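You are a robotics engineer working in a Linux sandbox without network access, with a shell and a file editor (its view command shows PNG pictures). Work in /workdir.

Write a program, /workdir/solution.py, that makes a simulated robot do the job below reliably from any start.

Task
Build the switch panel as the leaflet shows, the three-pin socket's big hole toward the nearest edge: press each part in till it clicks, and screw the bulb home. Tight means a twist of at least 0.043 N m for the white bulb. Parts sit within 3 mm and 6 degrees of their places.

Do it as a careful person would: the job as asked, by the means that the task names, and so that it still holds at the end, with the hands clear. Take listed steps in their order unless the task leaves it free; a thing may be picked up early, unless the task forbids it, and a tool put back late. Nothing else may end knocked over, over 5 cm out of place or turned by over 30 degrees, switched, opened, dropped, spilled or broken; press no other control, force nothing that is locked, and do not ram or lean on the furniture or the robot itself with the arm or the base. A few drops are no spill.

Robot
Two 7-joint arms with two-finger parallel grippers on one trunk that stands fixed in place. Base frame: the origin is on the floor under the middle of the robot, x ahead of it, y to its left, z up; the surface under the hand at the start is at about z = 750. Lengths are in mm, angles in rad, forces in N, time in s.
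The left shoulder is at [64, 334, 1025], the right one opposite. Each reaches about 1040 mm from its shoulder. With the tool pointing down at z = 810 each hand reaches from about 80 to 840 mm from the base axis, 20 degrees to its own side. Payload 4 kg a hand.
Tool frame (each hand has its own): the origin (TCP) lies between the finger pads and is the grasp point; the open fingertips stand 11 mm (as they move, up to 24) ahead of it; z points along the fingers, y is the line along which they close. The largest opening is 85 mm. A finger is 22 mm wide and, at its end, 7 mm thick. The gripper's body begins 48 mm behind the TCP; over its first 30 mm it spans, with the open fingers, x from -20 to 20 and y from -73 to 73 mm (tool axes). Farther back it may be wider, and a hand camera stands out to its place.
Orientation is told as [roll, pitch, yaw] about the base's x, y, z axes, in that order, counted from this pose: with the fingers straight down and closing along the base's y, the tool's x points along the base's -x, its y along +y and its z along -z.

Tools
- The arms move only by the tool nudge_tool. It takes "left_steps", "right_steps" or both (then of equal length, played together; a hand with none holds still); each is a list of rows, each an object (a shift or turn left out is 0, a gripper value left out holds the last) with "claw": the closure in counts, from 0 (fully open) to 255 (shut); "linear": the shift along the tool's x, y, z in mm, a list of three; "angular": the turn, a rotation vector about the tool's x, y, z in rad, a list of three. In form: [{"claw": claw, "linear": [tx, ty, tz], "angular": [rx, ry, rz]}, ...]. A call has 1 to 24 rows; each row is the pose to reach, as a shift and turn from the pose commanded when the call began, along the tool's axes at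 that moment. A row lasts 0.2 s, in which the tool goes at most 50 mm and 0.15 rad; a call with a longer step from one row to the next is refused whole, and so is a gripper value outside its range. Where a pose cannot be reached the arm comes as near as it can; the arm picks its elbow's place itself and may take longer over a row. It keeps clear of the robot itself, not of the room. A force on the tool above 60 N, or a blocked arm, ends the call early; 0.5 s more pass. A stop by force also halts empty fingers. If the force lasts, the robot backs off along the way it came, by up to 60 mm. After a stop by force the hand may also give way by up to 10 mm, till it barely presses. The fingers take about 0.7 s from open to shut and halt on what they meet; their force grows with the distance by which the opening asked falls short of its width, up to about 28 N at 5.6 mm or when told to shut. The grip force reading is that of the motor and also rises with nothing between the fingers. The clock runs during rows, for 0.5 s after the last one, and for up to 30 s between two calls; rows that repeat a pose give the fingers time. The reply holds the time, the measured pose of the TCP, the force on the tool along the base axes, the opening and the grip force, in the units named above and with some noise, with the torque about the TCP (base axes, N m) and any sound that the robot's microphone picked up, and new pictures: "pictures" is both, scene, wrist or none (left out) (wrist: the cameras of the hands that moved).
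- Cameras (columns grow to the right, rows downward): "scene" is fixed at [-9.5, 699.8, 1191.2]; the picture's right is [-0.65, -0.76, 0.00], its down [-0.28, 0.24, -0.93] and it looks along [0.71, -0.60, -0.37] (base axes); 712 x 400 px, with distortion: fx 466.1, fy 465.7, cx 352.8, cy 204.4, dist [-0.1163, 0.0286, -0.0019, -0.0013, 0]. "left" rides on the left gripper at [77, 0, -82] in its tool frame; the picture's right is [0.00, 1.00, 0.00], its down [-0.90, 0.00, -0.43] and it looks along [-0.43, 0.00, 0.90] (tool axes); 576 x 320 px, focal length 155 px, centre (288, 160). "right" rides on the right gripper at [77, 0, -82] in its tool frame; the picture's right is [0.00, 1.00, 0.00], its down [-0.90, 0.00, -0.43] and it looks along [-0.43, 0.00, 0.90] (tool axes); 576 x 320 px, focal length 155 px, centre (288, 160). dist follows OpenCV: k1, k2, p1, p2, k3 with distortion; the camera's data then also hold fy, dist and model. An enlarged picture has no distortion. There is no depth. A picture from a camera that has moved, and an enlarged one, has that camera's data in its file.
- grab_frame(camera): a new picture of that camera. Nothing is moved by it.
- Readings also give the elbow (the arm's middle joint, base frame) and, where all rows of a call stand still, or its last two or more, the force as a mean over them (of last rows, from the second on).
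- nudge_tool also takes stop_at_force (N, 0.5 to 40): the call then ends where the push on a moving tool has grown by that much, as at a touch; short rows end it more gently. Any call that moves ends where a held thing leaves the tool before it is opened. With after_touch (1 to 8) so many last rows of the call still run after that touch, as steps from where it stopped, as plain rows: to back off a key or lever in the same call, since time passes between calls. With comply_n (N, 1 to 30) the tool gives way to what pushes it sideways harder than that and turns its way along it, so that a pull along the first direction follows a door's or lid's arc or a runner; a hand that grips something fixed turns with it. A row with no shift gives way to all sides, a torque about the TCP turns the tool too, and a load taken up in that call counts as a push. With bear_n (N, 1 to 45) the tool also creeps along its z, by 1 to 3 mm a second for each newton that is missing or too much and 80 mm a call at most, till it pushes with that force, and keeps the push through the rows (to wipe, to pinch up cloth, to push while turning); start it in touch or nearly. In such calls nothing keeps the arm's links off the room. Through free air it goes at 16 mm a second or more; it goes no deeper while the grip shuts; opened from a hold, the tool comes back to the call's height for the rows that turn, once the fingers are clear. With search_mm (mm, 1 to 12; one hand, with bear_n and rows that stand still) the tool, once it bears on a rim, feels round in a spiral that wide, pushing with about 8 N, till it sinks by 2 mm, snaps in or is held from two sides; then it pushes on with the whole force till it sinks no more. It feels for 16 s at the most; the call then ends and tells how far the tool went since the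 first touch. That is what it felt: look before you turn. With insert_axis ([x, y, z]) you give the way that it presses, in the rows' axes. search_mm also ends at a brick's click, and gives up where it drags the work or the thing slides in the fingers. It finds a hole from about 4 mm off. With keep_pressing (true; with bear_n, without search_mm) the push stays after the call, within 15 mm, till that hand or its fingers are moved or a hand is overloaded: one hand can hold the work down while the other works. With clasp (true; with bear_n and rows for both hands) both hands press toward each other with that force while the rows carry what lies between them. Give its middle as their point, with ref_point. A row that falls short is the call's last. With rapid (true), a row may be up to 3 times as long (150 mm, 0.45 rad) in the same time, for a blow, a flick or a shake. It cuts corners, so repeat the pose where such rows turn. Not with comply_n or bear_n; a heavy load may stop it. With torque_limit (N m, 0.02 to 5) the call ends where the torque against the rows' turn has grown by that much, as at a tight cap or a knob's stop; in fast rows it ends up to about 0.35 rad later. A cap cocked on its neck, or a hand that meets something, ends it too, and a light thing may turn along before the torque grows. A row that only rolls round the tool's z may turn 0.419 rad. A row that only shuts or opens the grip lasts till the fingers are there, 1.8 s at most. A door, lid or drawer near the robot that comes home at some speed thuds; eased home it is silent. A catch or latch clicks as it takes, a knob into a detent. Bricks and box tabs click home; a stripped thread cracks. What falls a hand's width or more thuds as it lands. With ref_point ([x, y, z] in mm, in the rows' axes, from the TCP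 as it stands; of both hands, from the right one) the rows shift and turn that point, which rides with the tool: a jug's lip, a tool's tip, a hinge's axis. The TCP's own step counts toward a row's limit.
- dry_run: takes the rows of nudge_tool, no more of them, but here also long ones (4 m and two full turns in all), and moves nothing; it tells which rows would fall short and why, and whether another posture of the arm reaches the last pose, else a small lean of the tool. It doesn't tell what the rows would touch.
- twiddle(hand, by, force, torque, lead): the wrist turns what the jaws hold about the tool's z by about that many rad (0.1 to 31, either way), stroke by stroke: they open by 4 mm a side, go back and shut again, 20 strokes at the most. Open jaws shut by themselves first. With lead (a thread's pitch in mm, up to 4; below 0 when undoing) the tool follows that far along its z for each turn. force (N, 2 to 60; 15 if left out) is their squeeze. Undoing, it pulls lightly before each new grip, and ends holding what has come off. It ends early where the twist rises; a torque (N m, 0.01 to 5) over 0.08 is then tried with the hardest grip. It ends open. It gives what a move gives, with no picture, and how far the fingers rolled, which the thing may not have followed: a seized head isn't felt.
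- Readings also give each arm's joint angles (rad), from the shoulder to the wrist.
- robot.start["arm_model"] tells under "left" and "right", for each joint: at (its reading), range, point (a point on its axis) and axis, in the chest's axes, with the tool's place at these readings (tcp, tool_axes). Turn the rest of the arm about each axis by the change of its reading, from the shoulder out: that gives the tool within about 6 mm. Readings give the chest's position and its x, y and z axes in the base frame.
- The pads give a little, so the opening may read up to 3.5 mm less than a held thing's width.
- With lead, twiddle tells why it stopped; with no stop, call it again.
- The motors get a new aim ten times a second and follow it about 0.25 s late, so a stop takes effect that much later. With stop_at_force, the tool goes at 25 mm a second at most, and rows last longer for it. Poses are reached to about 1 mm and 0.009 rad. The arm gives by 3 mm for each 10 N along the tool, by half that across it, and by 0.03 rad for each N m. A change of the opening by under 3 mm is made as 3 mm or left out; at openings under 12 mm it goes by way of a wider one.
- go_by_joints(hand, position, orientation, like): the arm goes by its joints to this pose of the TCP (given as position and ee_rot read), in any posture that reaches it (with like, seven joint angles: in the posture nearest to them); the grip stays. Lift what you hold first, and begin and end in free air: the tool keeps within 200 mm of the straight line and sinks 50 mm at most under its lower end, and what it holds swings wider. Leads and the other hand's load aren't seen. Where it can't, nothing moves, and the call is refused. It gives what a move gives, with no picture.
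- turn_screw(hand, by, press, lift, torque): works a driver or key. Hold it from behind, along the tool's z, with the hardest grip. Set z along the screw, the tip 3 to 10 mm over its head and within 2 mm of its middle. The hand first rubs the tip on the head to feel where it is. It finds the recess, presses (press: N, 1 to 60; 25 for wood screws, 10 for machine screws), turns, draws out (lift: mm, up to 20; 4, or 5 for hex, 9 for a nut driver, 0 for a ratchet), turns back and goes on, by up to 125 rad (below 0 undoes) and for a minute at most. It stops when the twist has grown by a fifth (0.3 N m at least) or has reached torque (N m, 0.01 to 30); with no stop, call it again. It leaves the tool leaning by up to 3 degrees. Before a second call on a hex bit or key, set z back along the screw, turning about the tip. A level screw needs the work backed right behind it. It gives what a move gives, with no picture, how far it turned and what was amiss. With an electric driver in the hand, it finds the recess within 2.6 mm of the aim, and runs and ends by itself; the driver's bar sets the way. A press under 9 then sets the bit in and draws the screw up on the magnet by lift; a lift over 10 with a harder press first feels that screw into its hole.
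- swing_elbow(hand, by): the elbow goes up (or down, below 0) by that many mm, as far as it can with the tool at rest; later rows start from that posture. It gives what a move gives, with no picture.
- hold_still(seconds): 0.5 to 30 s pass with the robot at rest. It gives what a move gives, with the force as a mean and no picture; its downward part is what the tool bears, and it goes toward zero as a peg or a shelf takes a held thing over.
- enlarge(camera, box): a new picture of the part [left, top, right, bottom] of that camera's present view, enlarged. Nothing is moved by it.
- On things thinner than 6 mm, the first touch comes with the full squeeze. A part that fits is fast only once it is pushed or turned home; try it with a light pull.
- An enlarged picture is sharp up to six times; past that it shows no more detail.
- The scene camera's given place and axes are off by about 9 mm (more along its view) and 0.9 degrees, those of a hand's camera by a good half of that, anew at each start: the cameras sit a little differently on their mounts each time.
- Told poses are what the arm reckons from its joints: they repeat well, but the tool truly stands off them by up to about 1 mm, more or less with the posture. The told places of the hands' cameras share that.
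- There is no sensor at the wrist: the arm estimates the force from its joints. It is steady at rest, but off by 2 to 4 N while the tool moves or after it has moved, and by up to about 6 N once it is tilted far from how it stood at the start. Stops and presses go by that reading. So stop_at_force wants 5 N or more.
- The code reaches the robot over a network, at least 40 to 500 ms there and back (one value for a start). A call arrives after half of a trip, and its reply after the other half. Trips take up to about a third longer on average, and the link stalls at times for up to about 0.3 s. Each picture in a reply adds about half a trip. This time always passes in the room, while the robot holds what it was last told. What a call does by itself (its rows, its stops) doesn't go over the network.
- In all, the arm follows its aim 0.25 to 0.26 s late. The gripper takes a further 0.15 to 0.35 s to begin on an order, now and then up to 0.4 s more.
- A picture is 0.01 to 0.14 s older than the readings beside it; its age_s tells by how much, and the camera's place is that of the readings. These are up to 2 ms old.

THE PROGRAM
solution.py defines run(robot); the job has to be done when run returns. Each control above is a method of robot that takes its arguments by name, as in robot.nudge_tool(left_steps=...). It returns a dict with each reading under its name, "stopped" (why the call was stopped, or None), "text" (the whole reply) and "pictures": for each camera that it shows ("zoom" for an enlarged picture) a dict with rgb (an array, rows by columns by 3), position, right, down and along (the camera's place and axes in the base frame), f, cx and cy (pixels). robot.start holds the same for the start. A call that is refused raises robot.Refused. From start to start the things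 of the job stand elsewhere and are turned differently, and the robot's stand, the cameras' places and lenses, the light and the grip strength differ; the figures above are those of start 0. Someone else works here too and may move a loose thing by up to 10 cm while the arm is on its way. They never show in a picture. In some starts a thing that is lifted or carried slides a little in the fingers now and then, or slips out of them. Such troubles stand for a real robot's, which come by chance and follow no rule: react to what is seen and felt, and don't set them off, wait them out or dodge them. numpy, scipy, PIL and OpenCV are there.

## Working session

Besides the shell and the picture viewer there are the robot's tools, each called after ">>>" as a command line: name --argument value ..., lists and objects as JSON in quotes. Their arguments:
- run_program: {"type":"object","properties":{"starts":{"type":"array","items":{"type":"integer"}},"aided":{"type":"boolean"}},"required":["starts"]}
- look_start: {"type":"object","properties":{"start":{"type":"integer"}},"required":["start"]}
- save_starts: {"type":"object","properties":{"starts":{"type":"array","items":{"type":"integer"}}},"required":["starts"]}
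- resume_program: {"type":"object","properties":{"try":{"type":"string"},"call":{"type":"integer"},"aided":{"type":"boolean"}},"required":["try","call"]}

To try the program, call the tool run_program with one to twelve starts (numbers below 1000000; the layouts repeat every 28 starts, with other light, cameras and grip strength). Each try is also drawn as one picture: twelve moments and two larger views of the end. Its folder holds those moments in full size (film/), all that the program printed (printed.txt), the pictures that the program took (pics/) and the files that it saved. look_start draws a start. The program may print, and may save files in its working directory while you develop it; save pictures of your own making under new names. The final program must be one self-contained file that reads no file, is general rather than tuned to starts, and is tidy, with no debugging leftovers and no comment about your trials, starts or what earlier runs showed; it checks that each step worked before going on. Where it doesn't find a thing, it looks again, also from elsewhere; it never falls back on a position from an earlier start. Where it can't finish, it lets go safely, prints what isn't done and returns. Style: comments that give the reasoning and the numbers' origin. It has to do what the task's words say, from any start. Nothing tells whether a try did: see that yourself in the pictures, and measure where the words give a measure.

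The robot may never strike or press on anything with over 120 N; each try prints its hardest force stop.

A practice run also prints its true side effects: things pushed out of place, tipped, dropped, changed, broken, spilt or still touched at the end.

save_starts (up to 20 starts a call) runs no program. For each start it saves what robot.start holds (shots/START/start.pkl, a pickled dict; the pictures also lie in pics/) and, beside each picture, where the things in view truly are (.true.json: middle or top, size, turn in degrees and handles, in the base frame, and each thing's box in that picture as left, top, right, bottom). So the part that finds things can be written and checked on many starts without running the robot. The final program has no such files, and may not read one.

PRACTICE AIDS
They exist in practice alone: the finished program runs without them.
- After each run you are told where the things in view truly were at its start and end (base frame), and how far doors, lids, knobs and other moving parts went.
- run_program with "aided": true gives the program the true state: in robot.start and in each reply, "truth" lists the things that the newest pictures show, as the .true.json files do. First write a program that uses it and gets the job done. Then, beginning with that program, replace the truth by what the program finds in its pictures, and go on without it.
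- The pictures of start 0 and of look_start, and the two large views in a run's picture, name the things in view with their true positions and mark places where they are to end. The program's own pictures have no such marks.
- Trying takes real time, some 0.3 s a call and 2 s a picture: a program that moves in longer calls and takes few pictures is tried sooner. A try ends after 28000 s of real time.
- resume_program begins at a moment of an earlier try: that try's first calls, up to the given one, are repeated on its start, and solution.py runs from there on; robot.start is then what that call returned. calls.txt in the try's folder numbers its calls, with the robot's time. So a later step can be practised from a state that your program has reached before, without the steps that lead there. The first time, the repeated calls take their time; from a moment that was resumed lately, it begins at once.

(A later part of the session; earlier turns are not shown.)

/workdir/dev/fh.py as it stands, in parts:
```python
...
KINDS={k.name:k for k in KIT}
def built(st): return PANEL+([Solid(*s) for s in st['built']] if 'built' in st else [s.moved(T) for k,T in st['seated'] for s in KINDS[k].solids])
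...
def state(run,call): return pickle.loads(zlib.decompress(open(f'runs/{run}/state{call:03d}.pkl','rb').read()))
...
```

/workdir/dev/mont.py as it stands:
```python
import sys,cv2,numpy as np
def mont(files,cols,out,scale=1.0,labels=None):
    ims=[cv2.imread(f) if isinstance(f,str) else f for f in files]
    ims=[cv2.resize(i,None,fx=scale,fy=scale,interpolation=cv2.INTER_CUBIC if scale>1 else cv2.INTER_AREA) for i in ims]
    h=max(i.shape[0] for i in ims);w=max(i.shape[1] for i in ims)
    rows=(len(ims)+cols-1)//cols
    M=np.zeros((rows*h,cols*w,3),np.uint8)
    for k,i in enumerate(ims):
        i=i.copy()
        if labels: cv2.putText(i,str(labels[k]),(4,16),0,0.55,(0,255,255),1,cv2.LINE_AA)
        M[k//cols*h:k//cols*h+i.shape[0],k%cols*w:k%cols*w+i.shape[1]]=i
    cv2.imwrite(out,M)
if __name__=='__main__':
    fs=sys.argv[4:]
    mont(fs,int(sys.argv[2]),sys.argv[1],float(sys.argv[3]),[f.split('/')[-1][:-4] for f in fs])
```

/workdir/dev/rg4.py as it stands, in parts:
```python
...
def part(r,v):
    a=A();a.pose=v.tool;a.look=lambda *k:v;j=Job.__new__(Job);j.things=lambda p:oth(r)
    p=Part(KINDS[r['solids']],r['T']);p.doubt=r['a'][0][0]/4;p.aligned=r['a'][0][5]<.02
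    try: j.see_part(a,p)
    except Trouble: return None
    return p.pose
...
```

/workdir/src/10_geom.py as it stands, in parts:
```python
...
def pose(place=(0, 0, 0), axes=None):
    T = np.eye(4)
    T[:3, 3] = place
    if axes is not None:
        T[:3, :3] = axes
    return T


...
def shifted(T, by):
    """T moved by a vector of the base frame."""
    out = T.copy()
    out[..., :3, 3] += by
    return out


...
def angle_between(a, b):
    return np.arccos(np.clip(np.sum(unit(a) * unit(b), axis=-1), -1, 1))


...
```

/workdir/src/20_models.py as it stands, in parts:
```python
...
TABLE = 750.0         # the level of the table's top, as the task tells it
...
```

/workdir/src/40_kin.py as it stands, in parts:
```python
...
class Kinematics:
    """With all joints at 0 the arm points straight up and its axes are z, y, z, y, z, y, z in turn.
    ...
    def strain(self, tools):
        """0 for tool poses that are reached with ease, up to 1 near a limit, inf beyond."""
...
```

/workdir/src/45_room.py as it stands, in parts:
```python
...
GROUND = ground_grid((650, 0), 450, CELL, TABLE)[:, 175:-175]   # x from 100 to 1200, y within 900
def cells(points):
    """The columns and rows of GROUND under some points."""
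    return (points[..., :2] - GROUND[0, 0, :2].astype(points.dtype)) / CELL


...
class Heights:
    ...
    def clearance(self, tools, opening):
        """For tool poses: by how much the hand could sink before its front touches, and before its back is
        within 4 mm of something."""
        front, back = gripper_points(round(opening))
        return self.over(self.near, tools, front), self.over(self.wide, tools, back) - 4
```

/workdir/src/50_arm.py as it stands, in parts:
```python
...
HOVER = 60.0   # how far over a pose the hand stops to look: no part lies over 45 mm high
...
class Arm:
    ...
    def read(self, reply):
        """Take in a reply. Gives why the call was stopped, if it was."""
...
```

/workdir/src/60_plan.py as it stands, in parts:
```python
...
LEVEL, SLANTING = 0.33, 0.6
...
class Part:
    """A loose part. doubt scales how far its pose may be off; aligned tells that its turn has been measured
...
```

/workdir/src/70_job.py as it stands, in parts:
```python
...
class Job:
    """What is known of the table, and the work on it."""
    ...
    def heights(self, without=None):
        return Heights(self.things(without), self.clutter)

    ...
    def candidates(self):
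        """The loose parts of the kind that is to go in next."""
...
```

View /workdir/view/m.png

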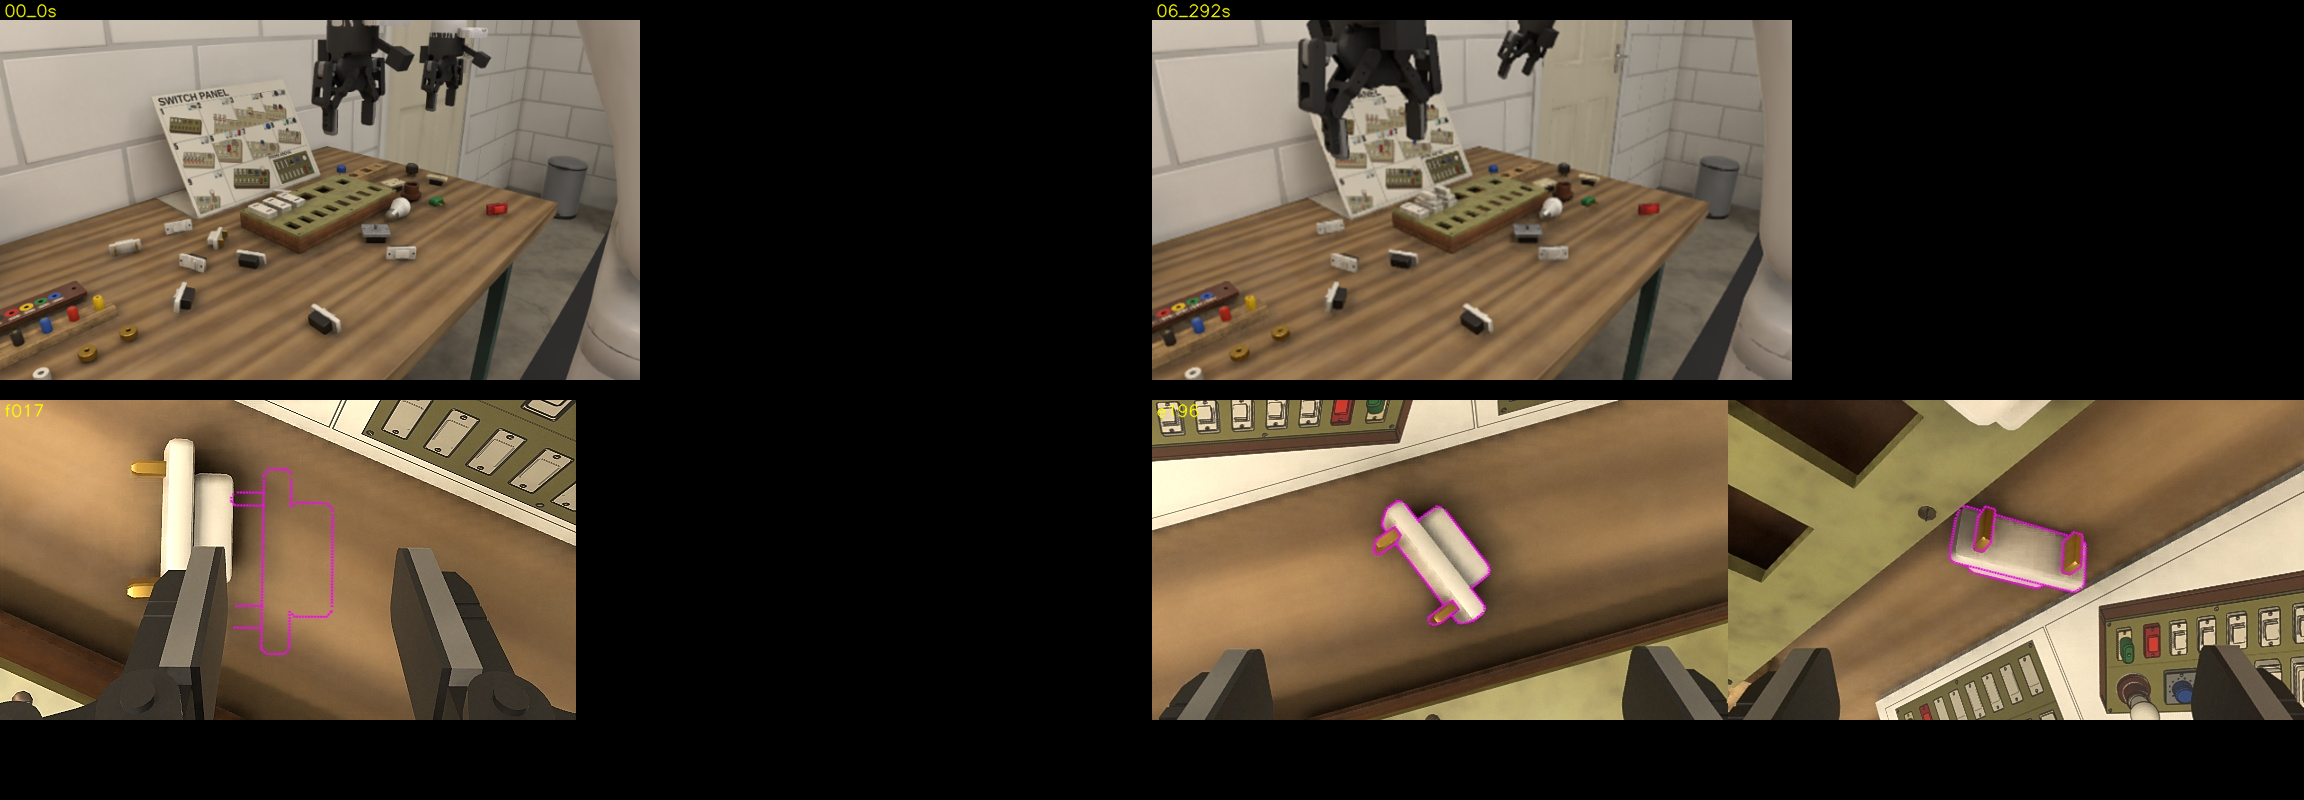

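```bash
cd /workdir; cat dev/fh.py | head -60; cat dev/dbg.py; cat runs/032_start112/printed.txt | cut -c1-200 | head; ls runs | grep -E "start(0|28|56|84|112|140)$"
```

```text
exec(open('/workdir/dev/lib.py').read())
from PIL import Image
import os,collections
KIT=[k for st in STEPS for k,_ in st]
KINDS={k.name:k for k in KIT}
def built(st): return PANEL+([Solid(*s) for s in st['built']] if 'built' in st else [s.moved(T) for k,T in st['seated'] for s in KINDS[k].solids])
_B={}
def SOL(n): return PANEL if n=='panel' else _B['b'][:n[1]] if isinstance(n,tuple) else KINDS[n].solids
_pm={}
def picfile(run,call):
    if run not in _pm:
        cs=[int(l.split()[0]) for l in open(f'runs/{run}/calls.txt') if 'enlarge' in l]
        fs=sorted(glob.glob(f'runs/{run}/pics/*_zoom.png'),key=lambda f:int(os.path.basename(f).split('_')[0]));_pm[run]=dict(zip(cs,fs))
    return _pm[run][call]
def mkview(run,rec):
    call,arm,gains,lens,mount,opening=rec;f=picfile(run,call)
    c=json.load(open(f[:-3]+'json'));c['rgb']=np.array(Image.open(f).convert('RGB'));return View(c,gains,lens,mount,opening)
def recs(pat):
    for d in sorted(glob.glob(f'runs/{pat}*')):
        if os.path.exists(d+'/fits.pkl'):
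            _B['b']=built(pickle.loads(zlib.decompress(open(max(glob.glob(d+'/state*.pkl'),key=lambda f:int(f.split('state')[1][:-4])),'rb').read())))
            for r in pickle.load(open(d+'/fits.pkl','rb')):
                r['run']=os.path.basename(d)
                if r['solids'] and all(n for n,_ in r['others']): yield r
def ov(view,solids,T,others,text=''):
    im=np.clip(view.rgb,0,255).astype('u1')[...,::-1].copy();s=outline_samples(view,solids,T,list(others),300)
    if s is not None:
        for u in view.project(s[0]): cv2.circle(im,(int(u[0]*16-8),int(u[1]*16-8)),9,(255,0,255),-1,cv2.LINE_AA,4)
    cv2.putText(im,text,(4,16),0,.5,(0,255,255),1);return im
def sheet(ims,cols,path,crop=None):
    if crop: ims=[np.r_[i[:20,:crop],i[20:,288-crop//2:288+crop//2]] for i in ims]
    while len(ims)%cols: ims.append(ims[0]*0)
    cv2.imwrite(path,np.vstack([np.hstack(ims[i:i+cols]) for i in range(0,len(ims),cols)]))
def oth(r): return [(SOL(n),T) for n,T in r['others']]
import zlib
def state(run,call): return pickle.loads(zlib.decompress(open(f'runs/{run}/state{call:03d}.pkl','rb').read()))
def surveys(run): return [int(m) for m in re.findall(r'SURVEY #(\d+)',open(f'runs/{run}/printed.txt').read())]
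def survey_views(run,call):
    st=state(run,call);picfile(run,min(int(l.split()[0]) for l in open(f'runs/{run}/calls.txt') if 'enlarge' in l))
    cs=[c for c in sorted(_pm[run]) if c<=call][-28:];V=[]
    for i,c in enumerate(cs):
        left=i<12 or i>=26
        lens,f,size,mount,gains=st['arms'][0 if left else 1]
        V.append(mkview(run,(c,None,gains,lens,mount,85)))
    fixed=[(built(st),st['panel'])]
    top=np.unpackbits(st['top'])[:GROUND[...,0].size].reshape(GROUND.shape[:2])>0
    return st,V,[v for i,v in enumerate(V) if i%3 or i>=24],fixed,top
def crops(views,place,span,path,items=(),n=6):
    vs=sorted([v for v in views if v.shows(place[None])[0]],key=lambda v:v.pixel(place)/max(unit(v.eye-place)[2],.1)**2)[:n];ims=[]
    for v in vs:
        s=320/(span/v.pixel(place));u=v.project(place)
        M=np.array([[s,0,160-s*(u[0]-.5)],[0,s,160-s*(u[1]-.5)]]);im=cv2.warpAffine(np.clip(v.rgb,0,255).astype('u1')[...,::-1],M,(320,320),flags=cv2.INTER_CUBIC)
        for sol,T,o in items:
            q=outline_samples(v,sol,T,o,200)
            if q is not None:
                for p in (v.project(q[0])-u)*s+160: cv2.circle(im,(int(p[0]),int(p[1])),1,(255,0,255),-1)
        ims.append(im)
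    while len(ims)<n: ims.append(np.zeros((320,320,3),"u1"))
    if path: cv2.imwrite(path,np.hstack(ims))
    return ims


# ======== DEV ONLY ========
import pickle,time,traceback,os,base64,zlib,sys
np.set_printoptions(precision=1,suppress=True,linewidth=200)
PAD_OUT=2600
class D: hard=0;calls=0;n=0;t=0;job=None;on=True;reply=None;views=[];low=[]
class Rob:
    def __init__(s,r): s.r=r;s.start=r.start;s.Refused=r.Refused
    def __getattr__(s,name):
        f=getattr(s.r,name)
        def g(**k):
            r=f(**k);D.calls+=1
            if name=='enlarge': D.truth=r.get('truth')
            if 'time' in r: D.t=r['time'];D.reply=r
            odd=[l for l in r['text'].split('\n') if not l.startswith(('stops so far','left_','right_','time','chest','picture','truth','left joints allow','right joints allow')) and l.strip()]
            if (name!='enlarge' and (odd or name not in('nudge_tool','swing_elbow'))) or 'heard' in r['text']: print('      #%d %s'%(D.calls,name),' / '.join(odd).replace('the force on the tool changed by as much as was asked; the commanded pose now lies on the row\'s line, as far along as the tool got','force')[:400])
            m=re.search(r'hardest at (\d+)',r['text'])
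            if m and int(m[1])>max(D.hard,45): D.hard=int(m[1]);print('      #%d HARDEST'%D.calls,m[1])
            return r
        return g
def _ov(view,solids,T,others,T0):
    im=np.clip(view.rgb,0,255).astype('u1')[...,::-1].copy()
    s=outline_samples(view,solids,T,list(others),300)
    if s is not None:
        for u in view.project(s[0]): cv2.circle(im,(int(u[0]*16-8),int(u[1]*16-8)),9,(255,0,255),-1,cv2.LINE_AA,4)
    return im
KIT=[k for st in STEPS for k,_ in st]
_fit=fit
def fit(views,solids,T,others=(),*a,**k):
    T1,q=_fit(views,solids,T,others,*a,**k)
    who=sys._getframe(1).f_code.co_name
    if who=='<listcomp>': who=sys._getframe(2).f_code.co_name
    if who not in('rate','find_panel'):
        D.n+=1;d=np.r_[T1[:3,3]-T[:3,3],Rotation.from_matrix(T1[:3,:3]@T[:3,:3].T).as_rotvec()*57.3]
        print('    fit%d %s q %.2f'%(D.n,who,q),T1[:3,3],d,_err(solids,T1))
        cv2.imwrite('f%03d.jpg'%D.n,_ov(views[0],solids,T1,others,T))
        D.recs.append(dict(n=D.n,who=who,views=[v.rec for v in views],solids=_nm(solids),T=T,others=[(_nm(s),U) for s,U in others],a=a,k=k,T1=T1,q=q,truth=D.truth))
        pickle.dump(D.recs,open('fits.pkl','wb'))
    return T1,q
def _nm(s):
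    if s[0] is PANEL[0]: return 'panel' if len(s)==len(PANEL) else ('panel',len(s))
    return next((k.name for k in KIT if k.solids is s),None)
D.recs=[];D.truth=None
def _err(solids,T):
    if not D.truth: return ''
    L=D.truth['things'] if isinstance(D.truth,dict) else D.truth
    if solids[0] is PANEL[0]: solids=PANEL
    P=np.concatenate([s.points for s in solids]);m=apply(T,(P.min(0)+P.max(0))/2)
    if solids is PANEL: L=[t for t in L if 'box' in t['name']]
    L=[t for t in L if 'centre' in t]
    if not L: return ''
    t=min(L,key=lambda t:np.linalg.norm(m-t['centre']))
    if np.linalg.norm(m-t['centre'])>25: return ''
    return 'E %s %.0f'%(m-t['centre'],(np.degrees(np.arctan2(T[1,0],T[0,0]))-t.get('yaw',0)+45)%90-45)
_look=Arm.look
def look(s,p,span):
    v=_look(s,p,span);v.rec=(D.calls,s.name,s.gains,s.lens,s.mount,s.opening);return v
Arm.look=look
_bear=Arm.bear
def bear(s,force,wiggle=0,**o):
    z=s.pose.copy();_bear(s,force,wiggle,**o);print('    bear #%d'%D.calls,force,'WIGGLE' if wiggle else list(o),'z %.1f d'%s.pose[2,3],(s.pose-z)[:3,3],'%.1f deg'%(57.3*gap(s.pose,z)[1]),'F',np.array(D.reply[s.name+'_force']),'w',s.opening)
Arm.bear=bear
_lg=Arm.let_go
def let_go(s,slack):
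    z=s.pose.copy();s.load=None;s.grip(claw(s.opening+slack));d=(s.pose-z)[:3,3]
    if np.abs(d).max()>1.5: print('    letgo jumped',d)
    s.rise(HOVER)
Arm.let_go=let_go
_line=Arm.line
def line(s,goal,step,**o):
    r=_line(s,goal,step,**o)
    if (o and (r or step<=5)) or step<=3: print('    line #%d %s'%(D.calls,o.get('stop_at_force','')),'z %.1f err'%s.pose[2,3],(s.pose-goal)[:3,3],'%.1f deg'%(57.3*gap(s.pose,goal)[1]),'F',np.array(D.reply[s.name+'_force']),'w',s.opening)
    return r
Arm.line=line
def _ln(T): return '%d%s'%(np.degrees(angle_between(T[:3,2],-Z)),'v' if T[2,0]<-.05 else '')
_take=Job.take
def take(s,m,slack):
    print('  t=%.0f #%d'%(D.t,D.calls),m.part.kind.name,m.arm.name,m.part.pose[:3,3],_ln(m.part.pose@m.grip.pose),'>',_ln(m.goal@m.grip.pose),m.place[1] if m.place else m.goal[:3,3],'w',m.grip.width,'short %.1f cost %.1f'%(m.short,m.cost),'askew'*m.grip.askew,'slack',slack)
    return _take(s,m,slack)
Job.take=take
_drag=Job.drag
def drag(s,part,arm,tool,shift):
    print('  t=%.0f #%d DRAG'%(D.t,D.calls),part.kind.name,arm.name,part.pose[:3,3],_ln(tool),shift);_drag(s,part,arm,tool,shift)
Job.drag=drag
_press=Job.press
def press(s,part,seat,force):
    a=_press(s,part,seat,force);print('    pressed',a.name,_ln(a.pose));return a
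Job.press=press
_fp=find_parts
_ex=examine
def examine(views,kinds,place,known,earlier):
    G=_ex(views,kinds,place,known,earlier);G.sort(key=lambda g:-g[0])
    print('    EXAMINE #%d'%D.calls,place,len(views),[(k.name,round(float(sc),2),T[:3,3].round().tolist(),int(np.degrees(np.arccos(np.clip(T[2,2],-1,1))))) for sc,k,T in G[:2]])
    if views and G: cv2.imwrite('e%03d.jpg'%D.calls,np.hstack([_ov(v,G[0][1].solids,G[0][2],known,None) for v in views]))
    return G
def find_parts(views,wanted,known,allowed,earlier,closer):
    F=_fp(views,wanted,known,allowed,earlier,closer);miss=list(wanted)
    for sc,k,T in F: miss.remove(k)
    print('  SURVEY #%d'%D.calls,len(F),'missing',[k.name for k in miss],'low',[(k.name,T[:3,3].round().tolist(),round(float(sc),2)) for sc,k,T in F if sc<0.55 or T[2,3]>772])
    D.found=F;return F
_survey=Job.survey
def survey(s):
    old=list(s.loose);_survey(s);save_state(s)
    if old: print('  NEW',[(p.kind.name,p.pose[:3,3].round().tolist(),round(float(p.pose[2,2]),2)) for p in s.loose if not any(q.kind is p.kind and gap(p.pose,q.pose)[0]<6 for q in old)])
Job.survey=survey
_fn=Job.fit_next
def fit_next(s):
    _fn(s);save_state(s)
Job.fit_next=fit_next
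KINDS={k.name:k for k in KIT}
def save_state(j):
    st=dict(model=MODEL,panel=j.panel,top=np.packbits(j.top),clutter=(j.clutter-TABLE).round().astype('i2'),todo=[(k.name,a) for k,a in j.todo],built=[(s.points,s.colour,s.mark,s.sunk,s.through) for s in j.built[len(PANEL):]],
      loose=[(p.kind.name,p.pose,p.doubt,p.aligned) for p in j.loose],arms=[(a.lens,a.f,a.size,a.mount,a.gains) for a in j.arms],calls=D.calls)
    open('state%03d.pkl'%D.calls,'wb').write(zlib.compress(pickle.dumps(st)))
_Job=Job
def make_job(robot):
    global MODEL
    if 'STATE' not in globals():
        MODEL=robot.start['arm_model'];return _Job(Rob(robot)),False
    st=pickle.loads(zlib.decompress(base64.b64decode(STATE)));MODEL=st['model'];r=Rob(robot);r.start=dict(robot.start)
    r.start['arm_model']=MODEL;r.start['pictures']={h:dict(position=[0,0,0],right=X,down=Y,along=Z,f=1,rgb=np.zeros((3,3,3))) for h in('left','right')};r.start['text']=''
    if 'left_position' not in r.start:
        q=robot.hold_still(seconds=0.5);q.pop('pictures',None);q['text']='';r.start.update(q);st['calls']+=1
    j=_Job(r);j.panel=st['panel'];j.top=np.unpackbits(st['top'])[:GROUND[...,0].size].reshape(GROUND.shape[:2])>0;j.clutter=(st['clutter']+TABLE).astype('f4')
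    j.todo=[(KINDS[k],a) for k,a in st['todo']];j.built=PANEL+([Solid(*s) for s in st['built']] if 'built' in st else [s.moved(T) for k,T in st['seated'] for s in KINDS[k].solids])
    for k,T,l,q in st['loose']: p=Part(KINDS[k],T);p.doubt=l;p.aligned=q;j.loose.append(p)
    for a,v in zip(j.arms,st['arms']): a.lens,a.f,a.size,a.mount,a.gains=v
    D.calls=st['calls'];return j,True
_run=run
def run(robot):
    global Job
    j,resumed=make_job(robot);t0=time.time();Job=lambda r:j
    if resumed:
        def skip():
            del j.survey
        j.survey=skip
    if 'hook' in globals(): hook(j)
    try: _run(robot)
    except Exception: print(traceback.format_exc()[-1500:])
    print('real %.0f'%(time.time()-t0));print('.'*int(globals().get('PAD_OUT',0)))
Looking again: the three-pin socket isn't in the fingers
The panel is built.
003_start0
004_start0
005_start0
011_start0
017_start0
018_start0
019_start0
020_start0
023_start0
032_start112
037_start140
```

```bash
cd /workdir; cat src/45_room* src/40_kin*
```

```text
# ----------------------------------------------------------------------------------------------
# What stands in the way
# ----------------------------------------------------------------------------------------------

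CELL = 2.0   # the side of a cell in the maps of the table
GROUND = ground_grid((650, 0), 450, CELL, TABLE)[:, 175:-175]   # x from 100 to 1200, y within 900


def cells(points):
    """The columns and rows of GROUND under some points."""
    return (points[..., :2] - GROUND[0, 0, :2].astype(points.dtype)) / CELL


def patch(mm):
    return np.ones((round(mm / CELL) | 1,) * 2, np.uint8)


def grown(mask, mm):
    return cv2.dilate(mask.astype(np.uint8), patch(2 * mm)) > 0


def opened(mask, mm):
    """What is left of a mask where it is at least so wide."""
    return cv2.morphologyEx(mask.astype(np.uint8), cv2.MORPH_OPEN, patch(mm)) > 0


def closed(mask, mm):
    """A mask with its gaps filled where they are under so wide."""
    return cv2.morphologyEx(mask.astype(np.uint8), cv2.MORPH_CLOSE, patch(mm)) > 0


def wood_behind(views, points):
    """Whether some picture shows wood where a point is: then nothing of another colour is there."""
    return np.any([view.shows(points) & (at_pixels(view.odds()[..., 0], view.project(points)) > 60)
                   for view in views], axis=0)


def say(view):
    """How much a view counts at each cell of the ground: the steeper and the sharper, the more."""
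    return view.shows(GROUND) * unit(view.eye - GROUND)[..., 2] ** 10 * view.f ** 2


def find_table(views):
    """The cells of the table's top: the hull of the largest patch that the views agree is wood."""
    votes = sum(say(view) * (at_pixels(view.odds()[..., 0], view.project(GROUND)) - 50.0) for view in views)
    wood = ndimage.label(opened(votes > 0, 30))[0]
    largest = np.argwhere(wood == 1 + np.argmax(np.bincount(wood.ravel(), minlength=2)[1:]))[:, ::-1]
    return cv2.fillConvexPoly(np.zeros(wood.shape, np.uint8), cv2.convexHull(largest.astype(np.int32)), 1) > 0


def find_leaflets(views, top, panel):
    """The heights of what is large and has the table in front of it: the leaflets, which lean back by
    35 degrees (taken as 30), and the wall."""
    wood, covered = opened(wood_behind(views, GROUND), 10), Heights([(PANEL, panel)]).wide > 0
    large = opened(~wood & ~covered & (np.cumsum(top, axis=1) > 300 / CELL), 90)
    large = grown(large, 15) & ~wood
    return np.minimum(np.cumsum(large, axis=1) * CELL * np.tan(np.pi / 3), 400) + 8 * large


def find_clutter(views, things, top, leaflets):
    """The heights of all that is not known: where the steepest pictures show something other than plain
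    wood. That takes in the rack, which has the table's colour but sharp edges. It is 20 mm high, and
    nothing small on the table is over 50."""
    odd, weights = np.zeros((2, *top.shape))
    for view in views:
        uv = view.project(GROUND)
        unknown = cv2.dilate((view.expected(things) >= 0).astype(np.uint8), np.ones((7, 7))) == 0
        weight = say(view) * at_pixels(unknown, uv)
        shade = tones(cv2.GaussianBlur(view.rgb, (0, 0), 1))[..., 2]
        odd += weight * at_pixels((view.odds()[..., 0] < 40) | (np.hypot(*np.gradient(shade)) > 0.05), uv)
        weights += weight
    # Known things cast shadows, and a leaflet hides the table on either side of it.
    plain = grown(Heights(things).top > 0, 11) | grown(~top, 11) | ndimage.maximum_filter1d(leaflets > 0, 81, axis=0)
    small = opened(closed((odd > 0.5 * weights) & ~plain, 20), 10) & ~plain
    level = np.zeros(top.shape)
    level[small] = np.where(wood_behind(views, GROUND[small] + 22 * Z), 22, 50)
    return (TABLE + np.maximum(leaflets, level)).astype(np.float32)


class Heights:
    """How high the clutter and some known things stand over each cell of the ground. As nothing overhangs
    in such a map, a hand that is clear at a pose is also clear on its way straight up from there."""

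    def __init__(self, things, clutter=0.0):
        top = np.zeros(GROUND.shape[:2], np.float32) + np.float32(clutter)
        for solids, T in things:
            for points in (apply(T, solid.points) for solid in solids if not solid.mark):
                outline = cv2.convexHull(np.round(cells(points)).astype(np.int32))
                x, y, width, length = cv2.boundingRect(np.maximum(outline, 0))
                part = top[y:y + length, x:x + width]
                if part.size:
                    level = float(points[:, 2].max())
                    sheet = cv2.fillConvexPoly(np.zeros_like(part), outline - np.int32((x, y)), level)
                    np.maximum(part, sheet, out=part)
        self.top = top
        # The hand's front gets 2 mm of room on all sides. Its back gets 12, as it is tested at coarser points.
        self.near, self.wide = cv2.dilate(top, patch(6)), cv2.dilate(top, patch(26))

    def over(self, heights, tools, points):
        """For each of some poses, how far the lowest of some points that ride with it is over the heights."""
        out = []
        for batch in np.array_split(tools.astype(np.float32), len(tools) // 200 + 1):   # to spare memory
            placed = points @ np.swapaxes(batch[:, :3, :3], 1, 2) + batch[:, None, :3, 3]
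            out.append((placed[..., 2] - at_pixels(heights, cells(placed) + 0.5)).min(1))
        return np.concatenate(out)

    def clearance(self, tools, opening):
        """For tool poses: by how much the hand could sink before its front touches, and before its back is
        within 4 mm of something."""
        front, back = gripper_points(round(opening))
        return self.over(self.near, tools, front), self.over(self.wide, tools, back) - 4


# ----------------------------------------------------------------------------------------------
# What an arm can reach
# ----------------------------------------------------------------------------------------------

DOWN = np.diag([-1.0, 1.0, -1.0])   # the tool's axes at roll, pitch and yaw 0


class Kinematics:
    """With all joints at 0 the arm points straight up and its axes are z, y, z, y, z, y, z in turn.
    They miss each other by 12 mm at most, so a ball shoulder and a ball wrist, with the elbow straight
    up between them, are model enough for choosing poses; the robot itself finds the exact postures."""

    def __init__(self, model, chest):
        points, axes = np.array(model["point"]) + chest, unit(np.array(model["axis"]))
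        tool = pose(np.array(model["tcp"]) + chest, np.array(model["tool_axes"]).T)
        for j, reading in enumerate(model["at"]):
            back = pose(points[j]) @ turn(-axes[j] * reading) @ pose(-points[j])
            points[j + 1:], axes[j + 1:], tool = apply(back, points[j + 1:]), axes[j + 1:] @ back[:3, :3].T, back @ tool
        self.tool_axes, self.signs = tool[:3, :3], np.sign(axes.sum(1))[4:]
        self.limits = np.array(model["range"])[4:, 1]
        self.shoulder = np.r_[points[0, :2], points[1, 2]]
        self.upper, self.fore = points[3, 2] - points[1, 2], points[5, 2] - points[3, 2]
        self.hand = tool[2, 3] - points[5, 2]
        self.reach = self.upper + self.fore - 9   # of the wrist, with the elbow still bent by 0.3 rad

    def wrist(self, tools):
        """For tool poses: the wrist's place, its distance from the shoulder, its three joint angles, and
        by how much the upper arm leans toward it."""
        place = tools[:, :3, 3] - self.hand * tools[:, :3, 2]
        span, out = np.linalg.norm(place - self.shoulder, axis=1), unit(place - self.shoulder)
        cosine = np.clip((self.fore ** 2 + span ** 2 - self.upper ** 2) / (2 * self.fore * span), -1, 1)[:, None]
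        hinge = unit(np.cross(Z, out))
        fore = cosine * out - np.sqrt(1 - cosine ** 2) * np.cross(out, hinge)
        R = np.stack([np.cross(hinge, fore), hinge, fore], 1) @ tools[:, :3, :3] @ self.tool_axes.T
        angles = np.c_[np.arctan2(R[:, 1, 2], R[:, 0, 2]), np.arccos(np.clip(R[:, 2, 2], -1, 1)),
                       np.arctan2(R[:, 2, 1], -R[:, 2, 0])]
        lean = np.arccos(out[:, 2]) - np.arcsin(np.sqrt(1 - cosine[:, 0] ** 2) * self.fore / self.upper)
        return place, span, angles * self.signs, lean

    def strain(self, tools):
        """0 for tool poses that are reached with ease, up to 1 near a limit, inf beyond."""
        place, span, angles, lean = self.wrist(tools)
        swing, bend, roll = np.abs(angles).T
        # Each term is a margin in units of a comfortable one. Stretched out, or with the wrist straight or
        # the upper arm upright, small moves of the tool take large ones of the joints. The last two keep
        # the wrist off the trunk and off the other arm where that is parked.
        least = np.min([(self.reach - span) / 50, (span - 275) / 60, (lean - 0.08) / 0.2,
                        (self.limits[1] - 0.1 - bend) / 0.3, (bend - 0.2) / 0.35,
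                        (2.2 - swing) / 0.8, (self.limits[2] - 0.2 - roll) / 0.4,
                        (place[:, 0] - 190) / 100, (place[:, 1] * np.sign(self.shoulder[1]) + 200) / 120], axis=0)
        return np.where(least > 0, (1 - np.minimum(least, 1)) ** 2, np.inf)

    def drawn_in(self, tools):
        """Some tool poses, those out of reach brought nearer to the shoulder at their own level."""
        out, tools = self.wrist(tools)[0] - self.shoulder, tools.copy()
        most = np.sqrt(np.maximum(self.reach ** 2 - out[:, 2] ** 2, 0))
        tools[:, :2, 3] -= unit(out[:, :2]) * np.maximum(np.hypot(*out[:, :2].T) - most, 0)[:, None]
        return tools

    def elbow_top(self, tool):
        """How high the elbow can be."""
        return self.shoulder[2] + self.upper * np.cos(self.wrist(tool[None])[3][0])

    def path(self, start, goal, roll):
        """Poses along a straight line. The tool tips over by the shortest way, but rolls about its own
        axis whichever way round keeps the last joint, now at the angle roll, farthest from its limit."""
        share = np.linspace(0, 1, 200)[:, None]
        tipping = unit(np.cross(start[:3, 2], goal[:3, 2])) * angle_between(start[:3, 2], goal[:3, 2])
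        rest = untwist(inverse(turn(tipping) @ start) @ goal)[5]
        paths = np.tile(np.eye(4), (3, len(share), 1, 1))
        for path, rolling in zip(paths, (rest, rest - 2 * np.pi, rest + 2 * np.pi)):
            path[:, :3, 3] = start[:3, 3] * (1 - share) + goal[:3, 3] * share
            path[:, :3, :3] = (Rotation.from_rotvec(share * tipping).as_matrix() @ start[:3, :3]
                               @ Rotation.from_rotvec(share * Z * rolling).as_matrix())
        rolls = np.unwrap([self.wrist(path)[2][:, 2] for path in paths])
        return paths[np.argmin(np.abs(roll + rolls[:, -1] - rolls[:, 0]))]
```

```bash
cd /workdir; export OMP_NUM_THREADS=1 OPENBLAS_NUM_THREADS=1; grep -h "  t=.*fuse" runs/023_start0/printed.txt runs/020_start0/printed.txt | cut -c1-200; cat dev/lib.py | head -30; cat > dev/why.py <<'E'
exec(open('/workdir/dev/fh.py').read())
import sys
def mkjob(run,call):
    st=state(run,call)
    class R: pass
    j=Job.__new__(Job)
    class A:
        def __init__(s,n):
            s.name=n;s.kinematics=Kinematics(st['model'][n],np.array([0.1,-0.1,1024.8]));s.tried=[];s.lens=st['arms'][n=='right'][0]
        def parked(s): return True
    j.arms=[A('left'),A('right')]
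    j.panel=st['panel'];j.top=np.unpackbits(st['top'])[:GROUND[...,0].size].reshape(GROUND.shape[:2])>0;j.clutter=(st['clutter']+TABLE).astype('f4')
    j.todo=[(KINDS[k],a) for k,a in st['todo']];j.built=built(st);j.loose=[]
    for k,T,l,q in st['loose']: p=Part(KINDS[k],T);p.doubt=l;p.aligned=q;j.loose.append(p)
    return j
def why(j,part,slack=8):
    H=j.heights(part);G=part.kind.grips
    tools=np.array([part.pose@g.pose for g in G]);lean=angle_between(tools[:,:3,2],-Z)
    for i,g in enumerate(G):
        if lean[i]>1 or abs(tools[i,2,1])>SLANTING: continue
        st=[[float(a.kinematics.strain(shifted(tools[i:i+1],Z*up))[0]) for up in (0,HOVER)] for a in j.arms]
        if not np.isfinite(np.max(st,1)).any(): continue
        c=[np.round(np.array(H.clearance(tools[i:i+1],min(w,85))).ravel(),1) for w in (g.width,g.width+slack)]
        print(i,'w',g.width,'lean %.0f'%np.degrees(lean[i]),'z',tools[i,:3,2].round(2),'x',tools[i,:3,0].round(2),'strain',np.round(np.max(st,1),2),c)
if __name__=='__main__':
    j=mkjob(sys.argv[1],int(sys.argv[2]));part=j.candidates()[0];print(part.pose.round(2));why(j,part)
    H=j.heights(None);im=cv2.applyColorMap(np.clip((H.top-TABLE)*2,0,255).astype('u1'),cv2.COLORMAP_JET)
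    c=cells(part.pose[:3,3]).astype(int);cv2.imwrite('view/h.png',cv2.resize(im[c[1]-120:c[1]+120,c[0]-120:c[0]+120],None,fx=3,fy=3,interpolation=0))
E
python3 dev/why.py 037_start140 125; python3 dev/why.py 037_start140 196
```

```text
  t=61 #44 fuse left [762.1 303.8 761.7] 9 > 9 [504. 250. 762.] w 60 short 0.0 cost 4.3  slack 16
  t=107 #57 fuse left [504.4 250.4 762. ] 50v > 40 (-62, 42, 13) w 60 short 5.8 cost 2.3  slack 16
  t=139 #94 fuse left [503.7 250.5 761.3] 50v > 40 (-62, 42, 13) w 60 short 5.8 cost 2.6  slack 16
  t=203 #118 fuse left [862.4 460.3 761.9] 30 > 29 [501.  250.8 762. ] w 60 short 0.0 cost 4.6  slack 16
  t=223 #130 fuse left [501.6 250.4 762. ] 50v > 40 (-104, 42, 13) w 60 short 5.8 cost 2.3  slack 16
  t=272 #156 fuse right [837.7  53.2 761.8] 30 > 29 [414.8 231.  762. ] w 23 short 0.0 cost 6.3  slack 8
  t=298 #169 fuse left [415.7 230.8 762. ] 50v > 40 (-146, 42, 13) w 60 short 5.8 cost 2.6  slack 16
  t=60 #44 fuse left [762.5 303.5 761.8] 9 > 9 [504. 250. 762.] w 60 short 0.0 cost 4.3  slack 16
  t=103 #57 fuse left [504.2 250.1 762. ] 50v > 40 (-62, 42, 13) w 60 short 5.8 cost 2.3  slack 16
  t=166 #90 fuse left [862.5 460.2 762. ] 30 > 29 [501.  250.8 762. ] w 60 short 0.0 cost 4.6  slack 16
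  t=186 #102 fuse left [501.6 250.2 762. ] 50v > 40 (-104, 42, 13) w 60 short 5.8 cost 2.3  slack 16
  t=219 #139 fuse left [500.7 250.1 761.4] 50v > 40 (-104, 42, 13) w 60 short 5.8 cost 2.6  slack 16
  t=276 #161 fuse right [837.4  52.4 761.8] 30 > 29 [406.8 231.  762. ] w 23 short 0.0 cost 6.3  slack 8
  t=302 #174 fuse left [407.  231.3 762. ] 50v > 40 (-146, 42, 13) w 60 short 5.8 cost 2.6  slack 16
import sys,pickle,time,glob,json
sys.path.insert(0,'/workdir/dev')
for f in sorted(glob.glob('/workdir/src/*.py')): exec(compile(open(f).read(),f,'exec'))
from mont import mont
np.set_printoptions(precision=2,suppress=True,linewidth=170)
NAMES={'white switch':SWITCH,'porcelain fuse':FUSE,'red indicator':LAMP,'two-pin socket':TWO_PIN,'three-pin socket':THREE_PIN,'fan regulator':REGULATOR,'batten holder':HOLDER,'blue knob':KNOB}
def rpy2T(p,r): return pose(p,Rotation.from_euler('xyz',r).as_matrix()@DOWN)
def truth_of(n):
    out={}
    for c in('left','right','scene'):
        for t in json.load(open(f'/workdir/shots/{n%28}/pics/000_{c}.true.json'))['things']: out[tuple(t['centre'])]=t
    return list(out.values())
def overlay(view,items,scale=1):
    im=cv2.resize(np.clip(view.rgb,0,255).astype('u1')[...,::-1],None,fx=scale,fy=scale,interpolation=cv2.INTER_CUBIC)
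    for i,(solids,T) in enumerate(items):
        s=outline_samples(view,solids,T,items[:i]+items[i+1:],300)
        if s is None: continue
        for u in view.project(s[0])*scale: cv2.circle(im,(int(u[0]*16-8),int(u[1]*16-8)),8,(255,0,255),-1,cv2.LINE_AA,4)
    return im
def load(path):
    L,st=pickle.load(open(path,'rb'));V={'left':[],'right':[]}
    for l in L:
        if l[0]=='grip': continue
        h=l[1];lens=inverse(rpy2T(st[h+'_position'],st[h+'_ee_rot']))@camera_pose(st['pictures'][h])
        v=View(l[3],V[h][-1].gains if V[h] else None,lens,np.eye(4),l[2][1]);v.name=l[0];V[h].append(v)
    return V,st
[[  0.    -0.92   0.39 836.19]
 [ -0.    -0.39  -0.92  52.13]
 [  1.     0.    -0.   761.87]
 [  0.     0.     0.     1.  ]]
52 w 60 lean 40 z [ 0.25 -0.59 -0.77] x [ 0.3  -0.71  0.64] strain [0.32  inf] [array([-24.3, -17.8], dtype=float32), array([-32.2, -17.8], dtype=float32)]
53 w 60 lean 40 z [ 0.25 -0.59 -0.77] x [-0.3   0.71 -0.64] strain [0.32  inf] [array([-24.3, -38. ], dtype=float32), array([-32.2, -38. ], dtype=float32)]
54 w 60 lean 40 z [ 0.25 -0.59 -0.77] x [ 0.3  -0.71  0.64] strain [0.34  inf] [array([-26.2, -10.7], dtype=float32), array([-34.1, -10.7], dtype=float32)]
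55 w 60 lean 40 z [ 0.25 -0.59 -0.77] x [-0.3   0.71 -0.64] strain [0.34  inf] [array([-26.2, -40. ], dtype=float32), array([-34.1, -40. ], dtype=float32)]
56 w 60 lean 50 z [ 0.3  -0.71 -0.64] x [ 0.25 -0.59  0.77] strain [0.04  inf] [array([-27.7, -37.1], dtype=float32), array([-34.3, -37.1], dtype=float32)]
57 w 60 lean 50 z [ 0.3  -0.71 -0.64] x [-0.25  0.59 -0.77] strain [0.04  inf] [array([-27.7, -63.9], dtype=float32), array([-34.3, -63.9], dtype=float32)]
58 w 60 lean 50 z [ 0.3  -0.71 -0.64] x [ 0.25 -0.59  0.77] strain [0.05  inf] [array([-29.3, -38.7], dtype=float32), array([-35.9, -38.7], dtype=float32)]
59 w 60 lean 50 z [ 0.3  -0.71 -0.64] x [-0.25  0.59 -0.77] strain [0.05  inf] [array([-29.3, -65.5], dtype=float32), array([-35.9, -65.5], dtype=float32)]
174 w 23 lean 30 z [ 0.46  0.19 -0.87] x [0.8  0.33 0.5 ] strain [0.96 0.32] [array([ 3.7, 27.1], dtype=float32), array([-1.6, 27.1], dtype=float32)]
175 w 23 lean 30 z [ 0.46  0.19 -0.87] x [-0.8  -0.33 -0.5 ] strain [0.96  inf] [array([ 3.7, 11.9], dtype=float32), array([-1.6, 11.9], dtype=float32)]
176 w 23 lean 40 z [ 0.59  0.25 -0.77] x [0.71 0.3  0.64] strain [0.13 0.51] [array([-8.3,  8.4], dtype=float32), array([-7.9,  8.4], dtype=float32)]
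177 w 23 lean 40 z [ 0.59  0.25 -0.77] x [-0.71 -0.3  -0.64] strain [0.13  inf] [array([ -8.3, -11.9], dtype=float32), array([ -7.9, -11.9], dtype=float32)]
[[  0.1   -0.92   0.37 838.64]
 [ -0.24  -0.38  -0.89  49.23]
 [  0.96   0.    -0.26 763.65]
 [  0.     0.     0.     1.  ]]
56 w 60 lean 35 z [ 0.22 -0.53 -0.82] x [ 0.31 -0.76  0.57] strain [0.82  inf] [array([-11.8,   1.4], dtype=float32), array([-20.2,   1.4], dtype=float32)]
57 w 60 lean 35 z [ 0.22 -0.53 -0.82] x [-0.31  0.76 -0.57] strain [0.82  inf] [array([-11.8, -25.3], dtype=float32), array([-20.2, -25.3], dtype=float32)]
58 w 60 lean 35 z [ 0.22 -0.53 -0.82] x [ 0.31 -0.76  0.57] strain [0.84  inf] [array([-13.9,  -0.7], dtype=float32), array([-22.3,  -0.7], dtype=float32)]
59 w 60 lean 35 z [ 0.22 -0.53 -0.82] x [-0.31  0.76 -0.57] strain [0.84  inf] [array([-13.9, -27.4], dtype=float32), array([-22.3, -27.4], dtype=float32)]
60 w 60 lean 45 z [ 0.27 -0.65 -0.71] x [ 0.27 -0.66  0.7 ] strain [0.18  inf] [array([-16.5, -17.3], dtype=float32), array([-23.8, -17.3], dtype=float32)]
61 w 60 lean 45 z [ 0.27 -0.65 -0.71] x [-0.27  0.66 -0.7 ] strain [0.18  inf] [array([-16.5, -49.7], dtype=float32), array([-23.8, -49.7], dtype=float32)]
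62 w 60 lean 45 z [ 0.27 -0.65 -0.71] x [ 0.27 -0.66  0.7 ] strain [0.2 inf] [array([-18.3, -19.1], dtype=float32), array([-25.6, -19.1], dtype=float32)]
63 w 60 lean 45 z [ 0.27 -0.65 -0.71] x [-0.27  0.66 -0.7 ] strain [0.2 inf] [array([-18.3, -51.5], dtype=float32), array([-25.6, -51.5], dtype=float32)]
64 w 60 lean 55 z [ 0.31 -0.75 -0.58] x [ 0.22 -0.53  0.82] strain [0.03  inf] [array([-22., -46.], dtype=float32), array([-27.6, -46. ], dtype=float32)]
65 w 60 lean 55 z [ 0.31 -0.75 -0.58] x [-0.22  0.53 -0.82] strain [0.03  inf] [array([-22. , -75.9], dtype=float32), array([-27.6, -75.9], dtype=float32)]
66 w 60 lean 55 z [ 0.31 -0.75 -0.58] x [ 0.22 -0.53  0.82] strain [0.03  inf] [array([-23.5, -38.4], dtype=float32), array([-29. , -38.4], dtype=float32)]
67 w 60 lean 55 z [ 0.31 -0.75 -0.58] x [-0.22  0.53 -0.82] strain [0.03  inf] [array([-23.5, -77.4], dtype=float32), array([-29. , -77.4], dtype=float32)]
174 w 23 lean 33 z [ 0.37  0.4  -0.84] x [0.85 0.21 0.48] strain [ inf 0.31] [array([-2.2, 19.8], dtype=float32), array([-2.8, 19.8], dtype=float32)]
176 w 23 lean 42 z [ 0.52  0.43 -0.74] x [0.77 0.14 0.62] strain [ inf 0.32] [array([-3.4,  1.8], dtype=float32), array([-4. ,  1.8], dtype=float32)]
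177 w 23 lean 42 z [ 0.52  0.43 -0.74] x [-0.77 -0.14 -0.62] strain [ inf 0.57] [array([ -3.4, -17.8], dtype=float32), array([ -4. , -17.8], dtype=float32)]
```

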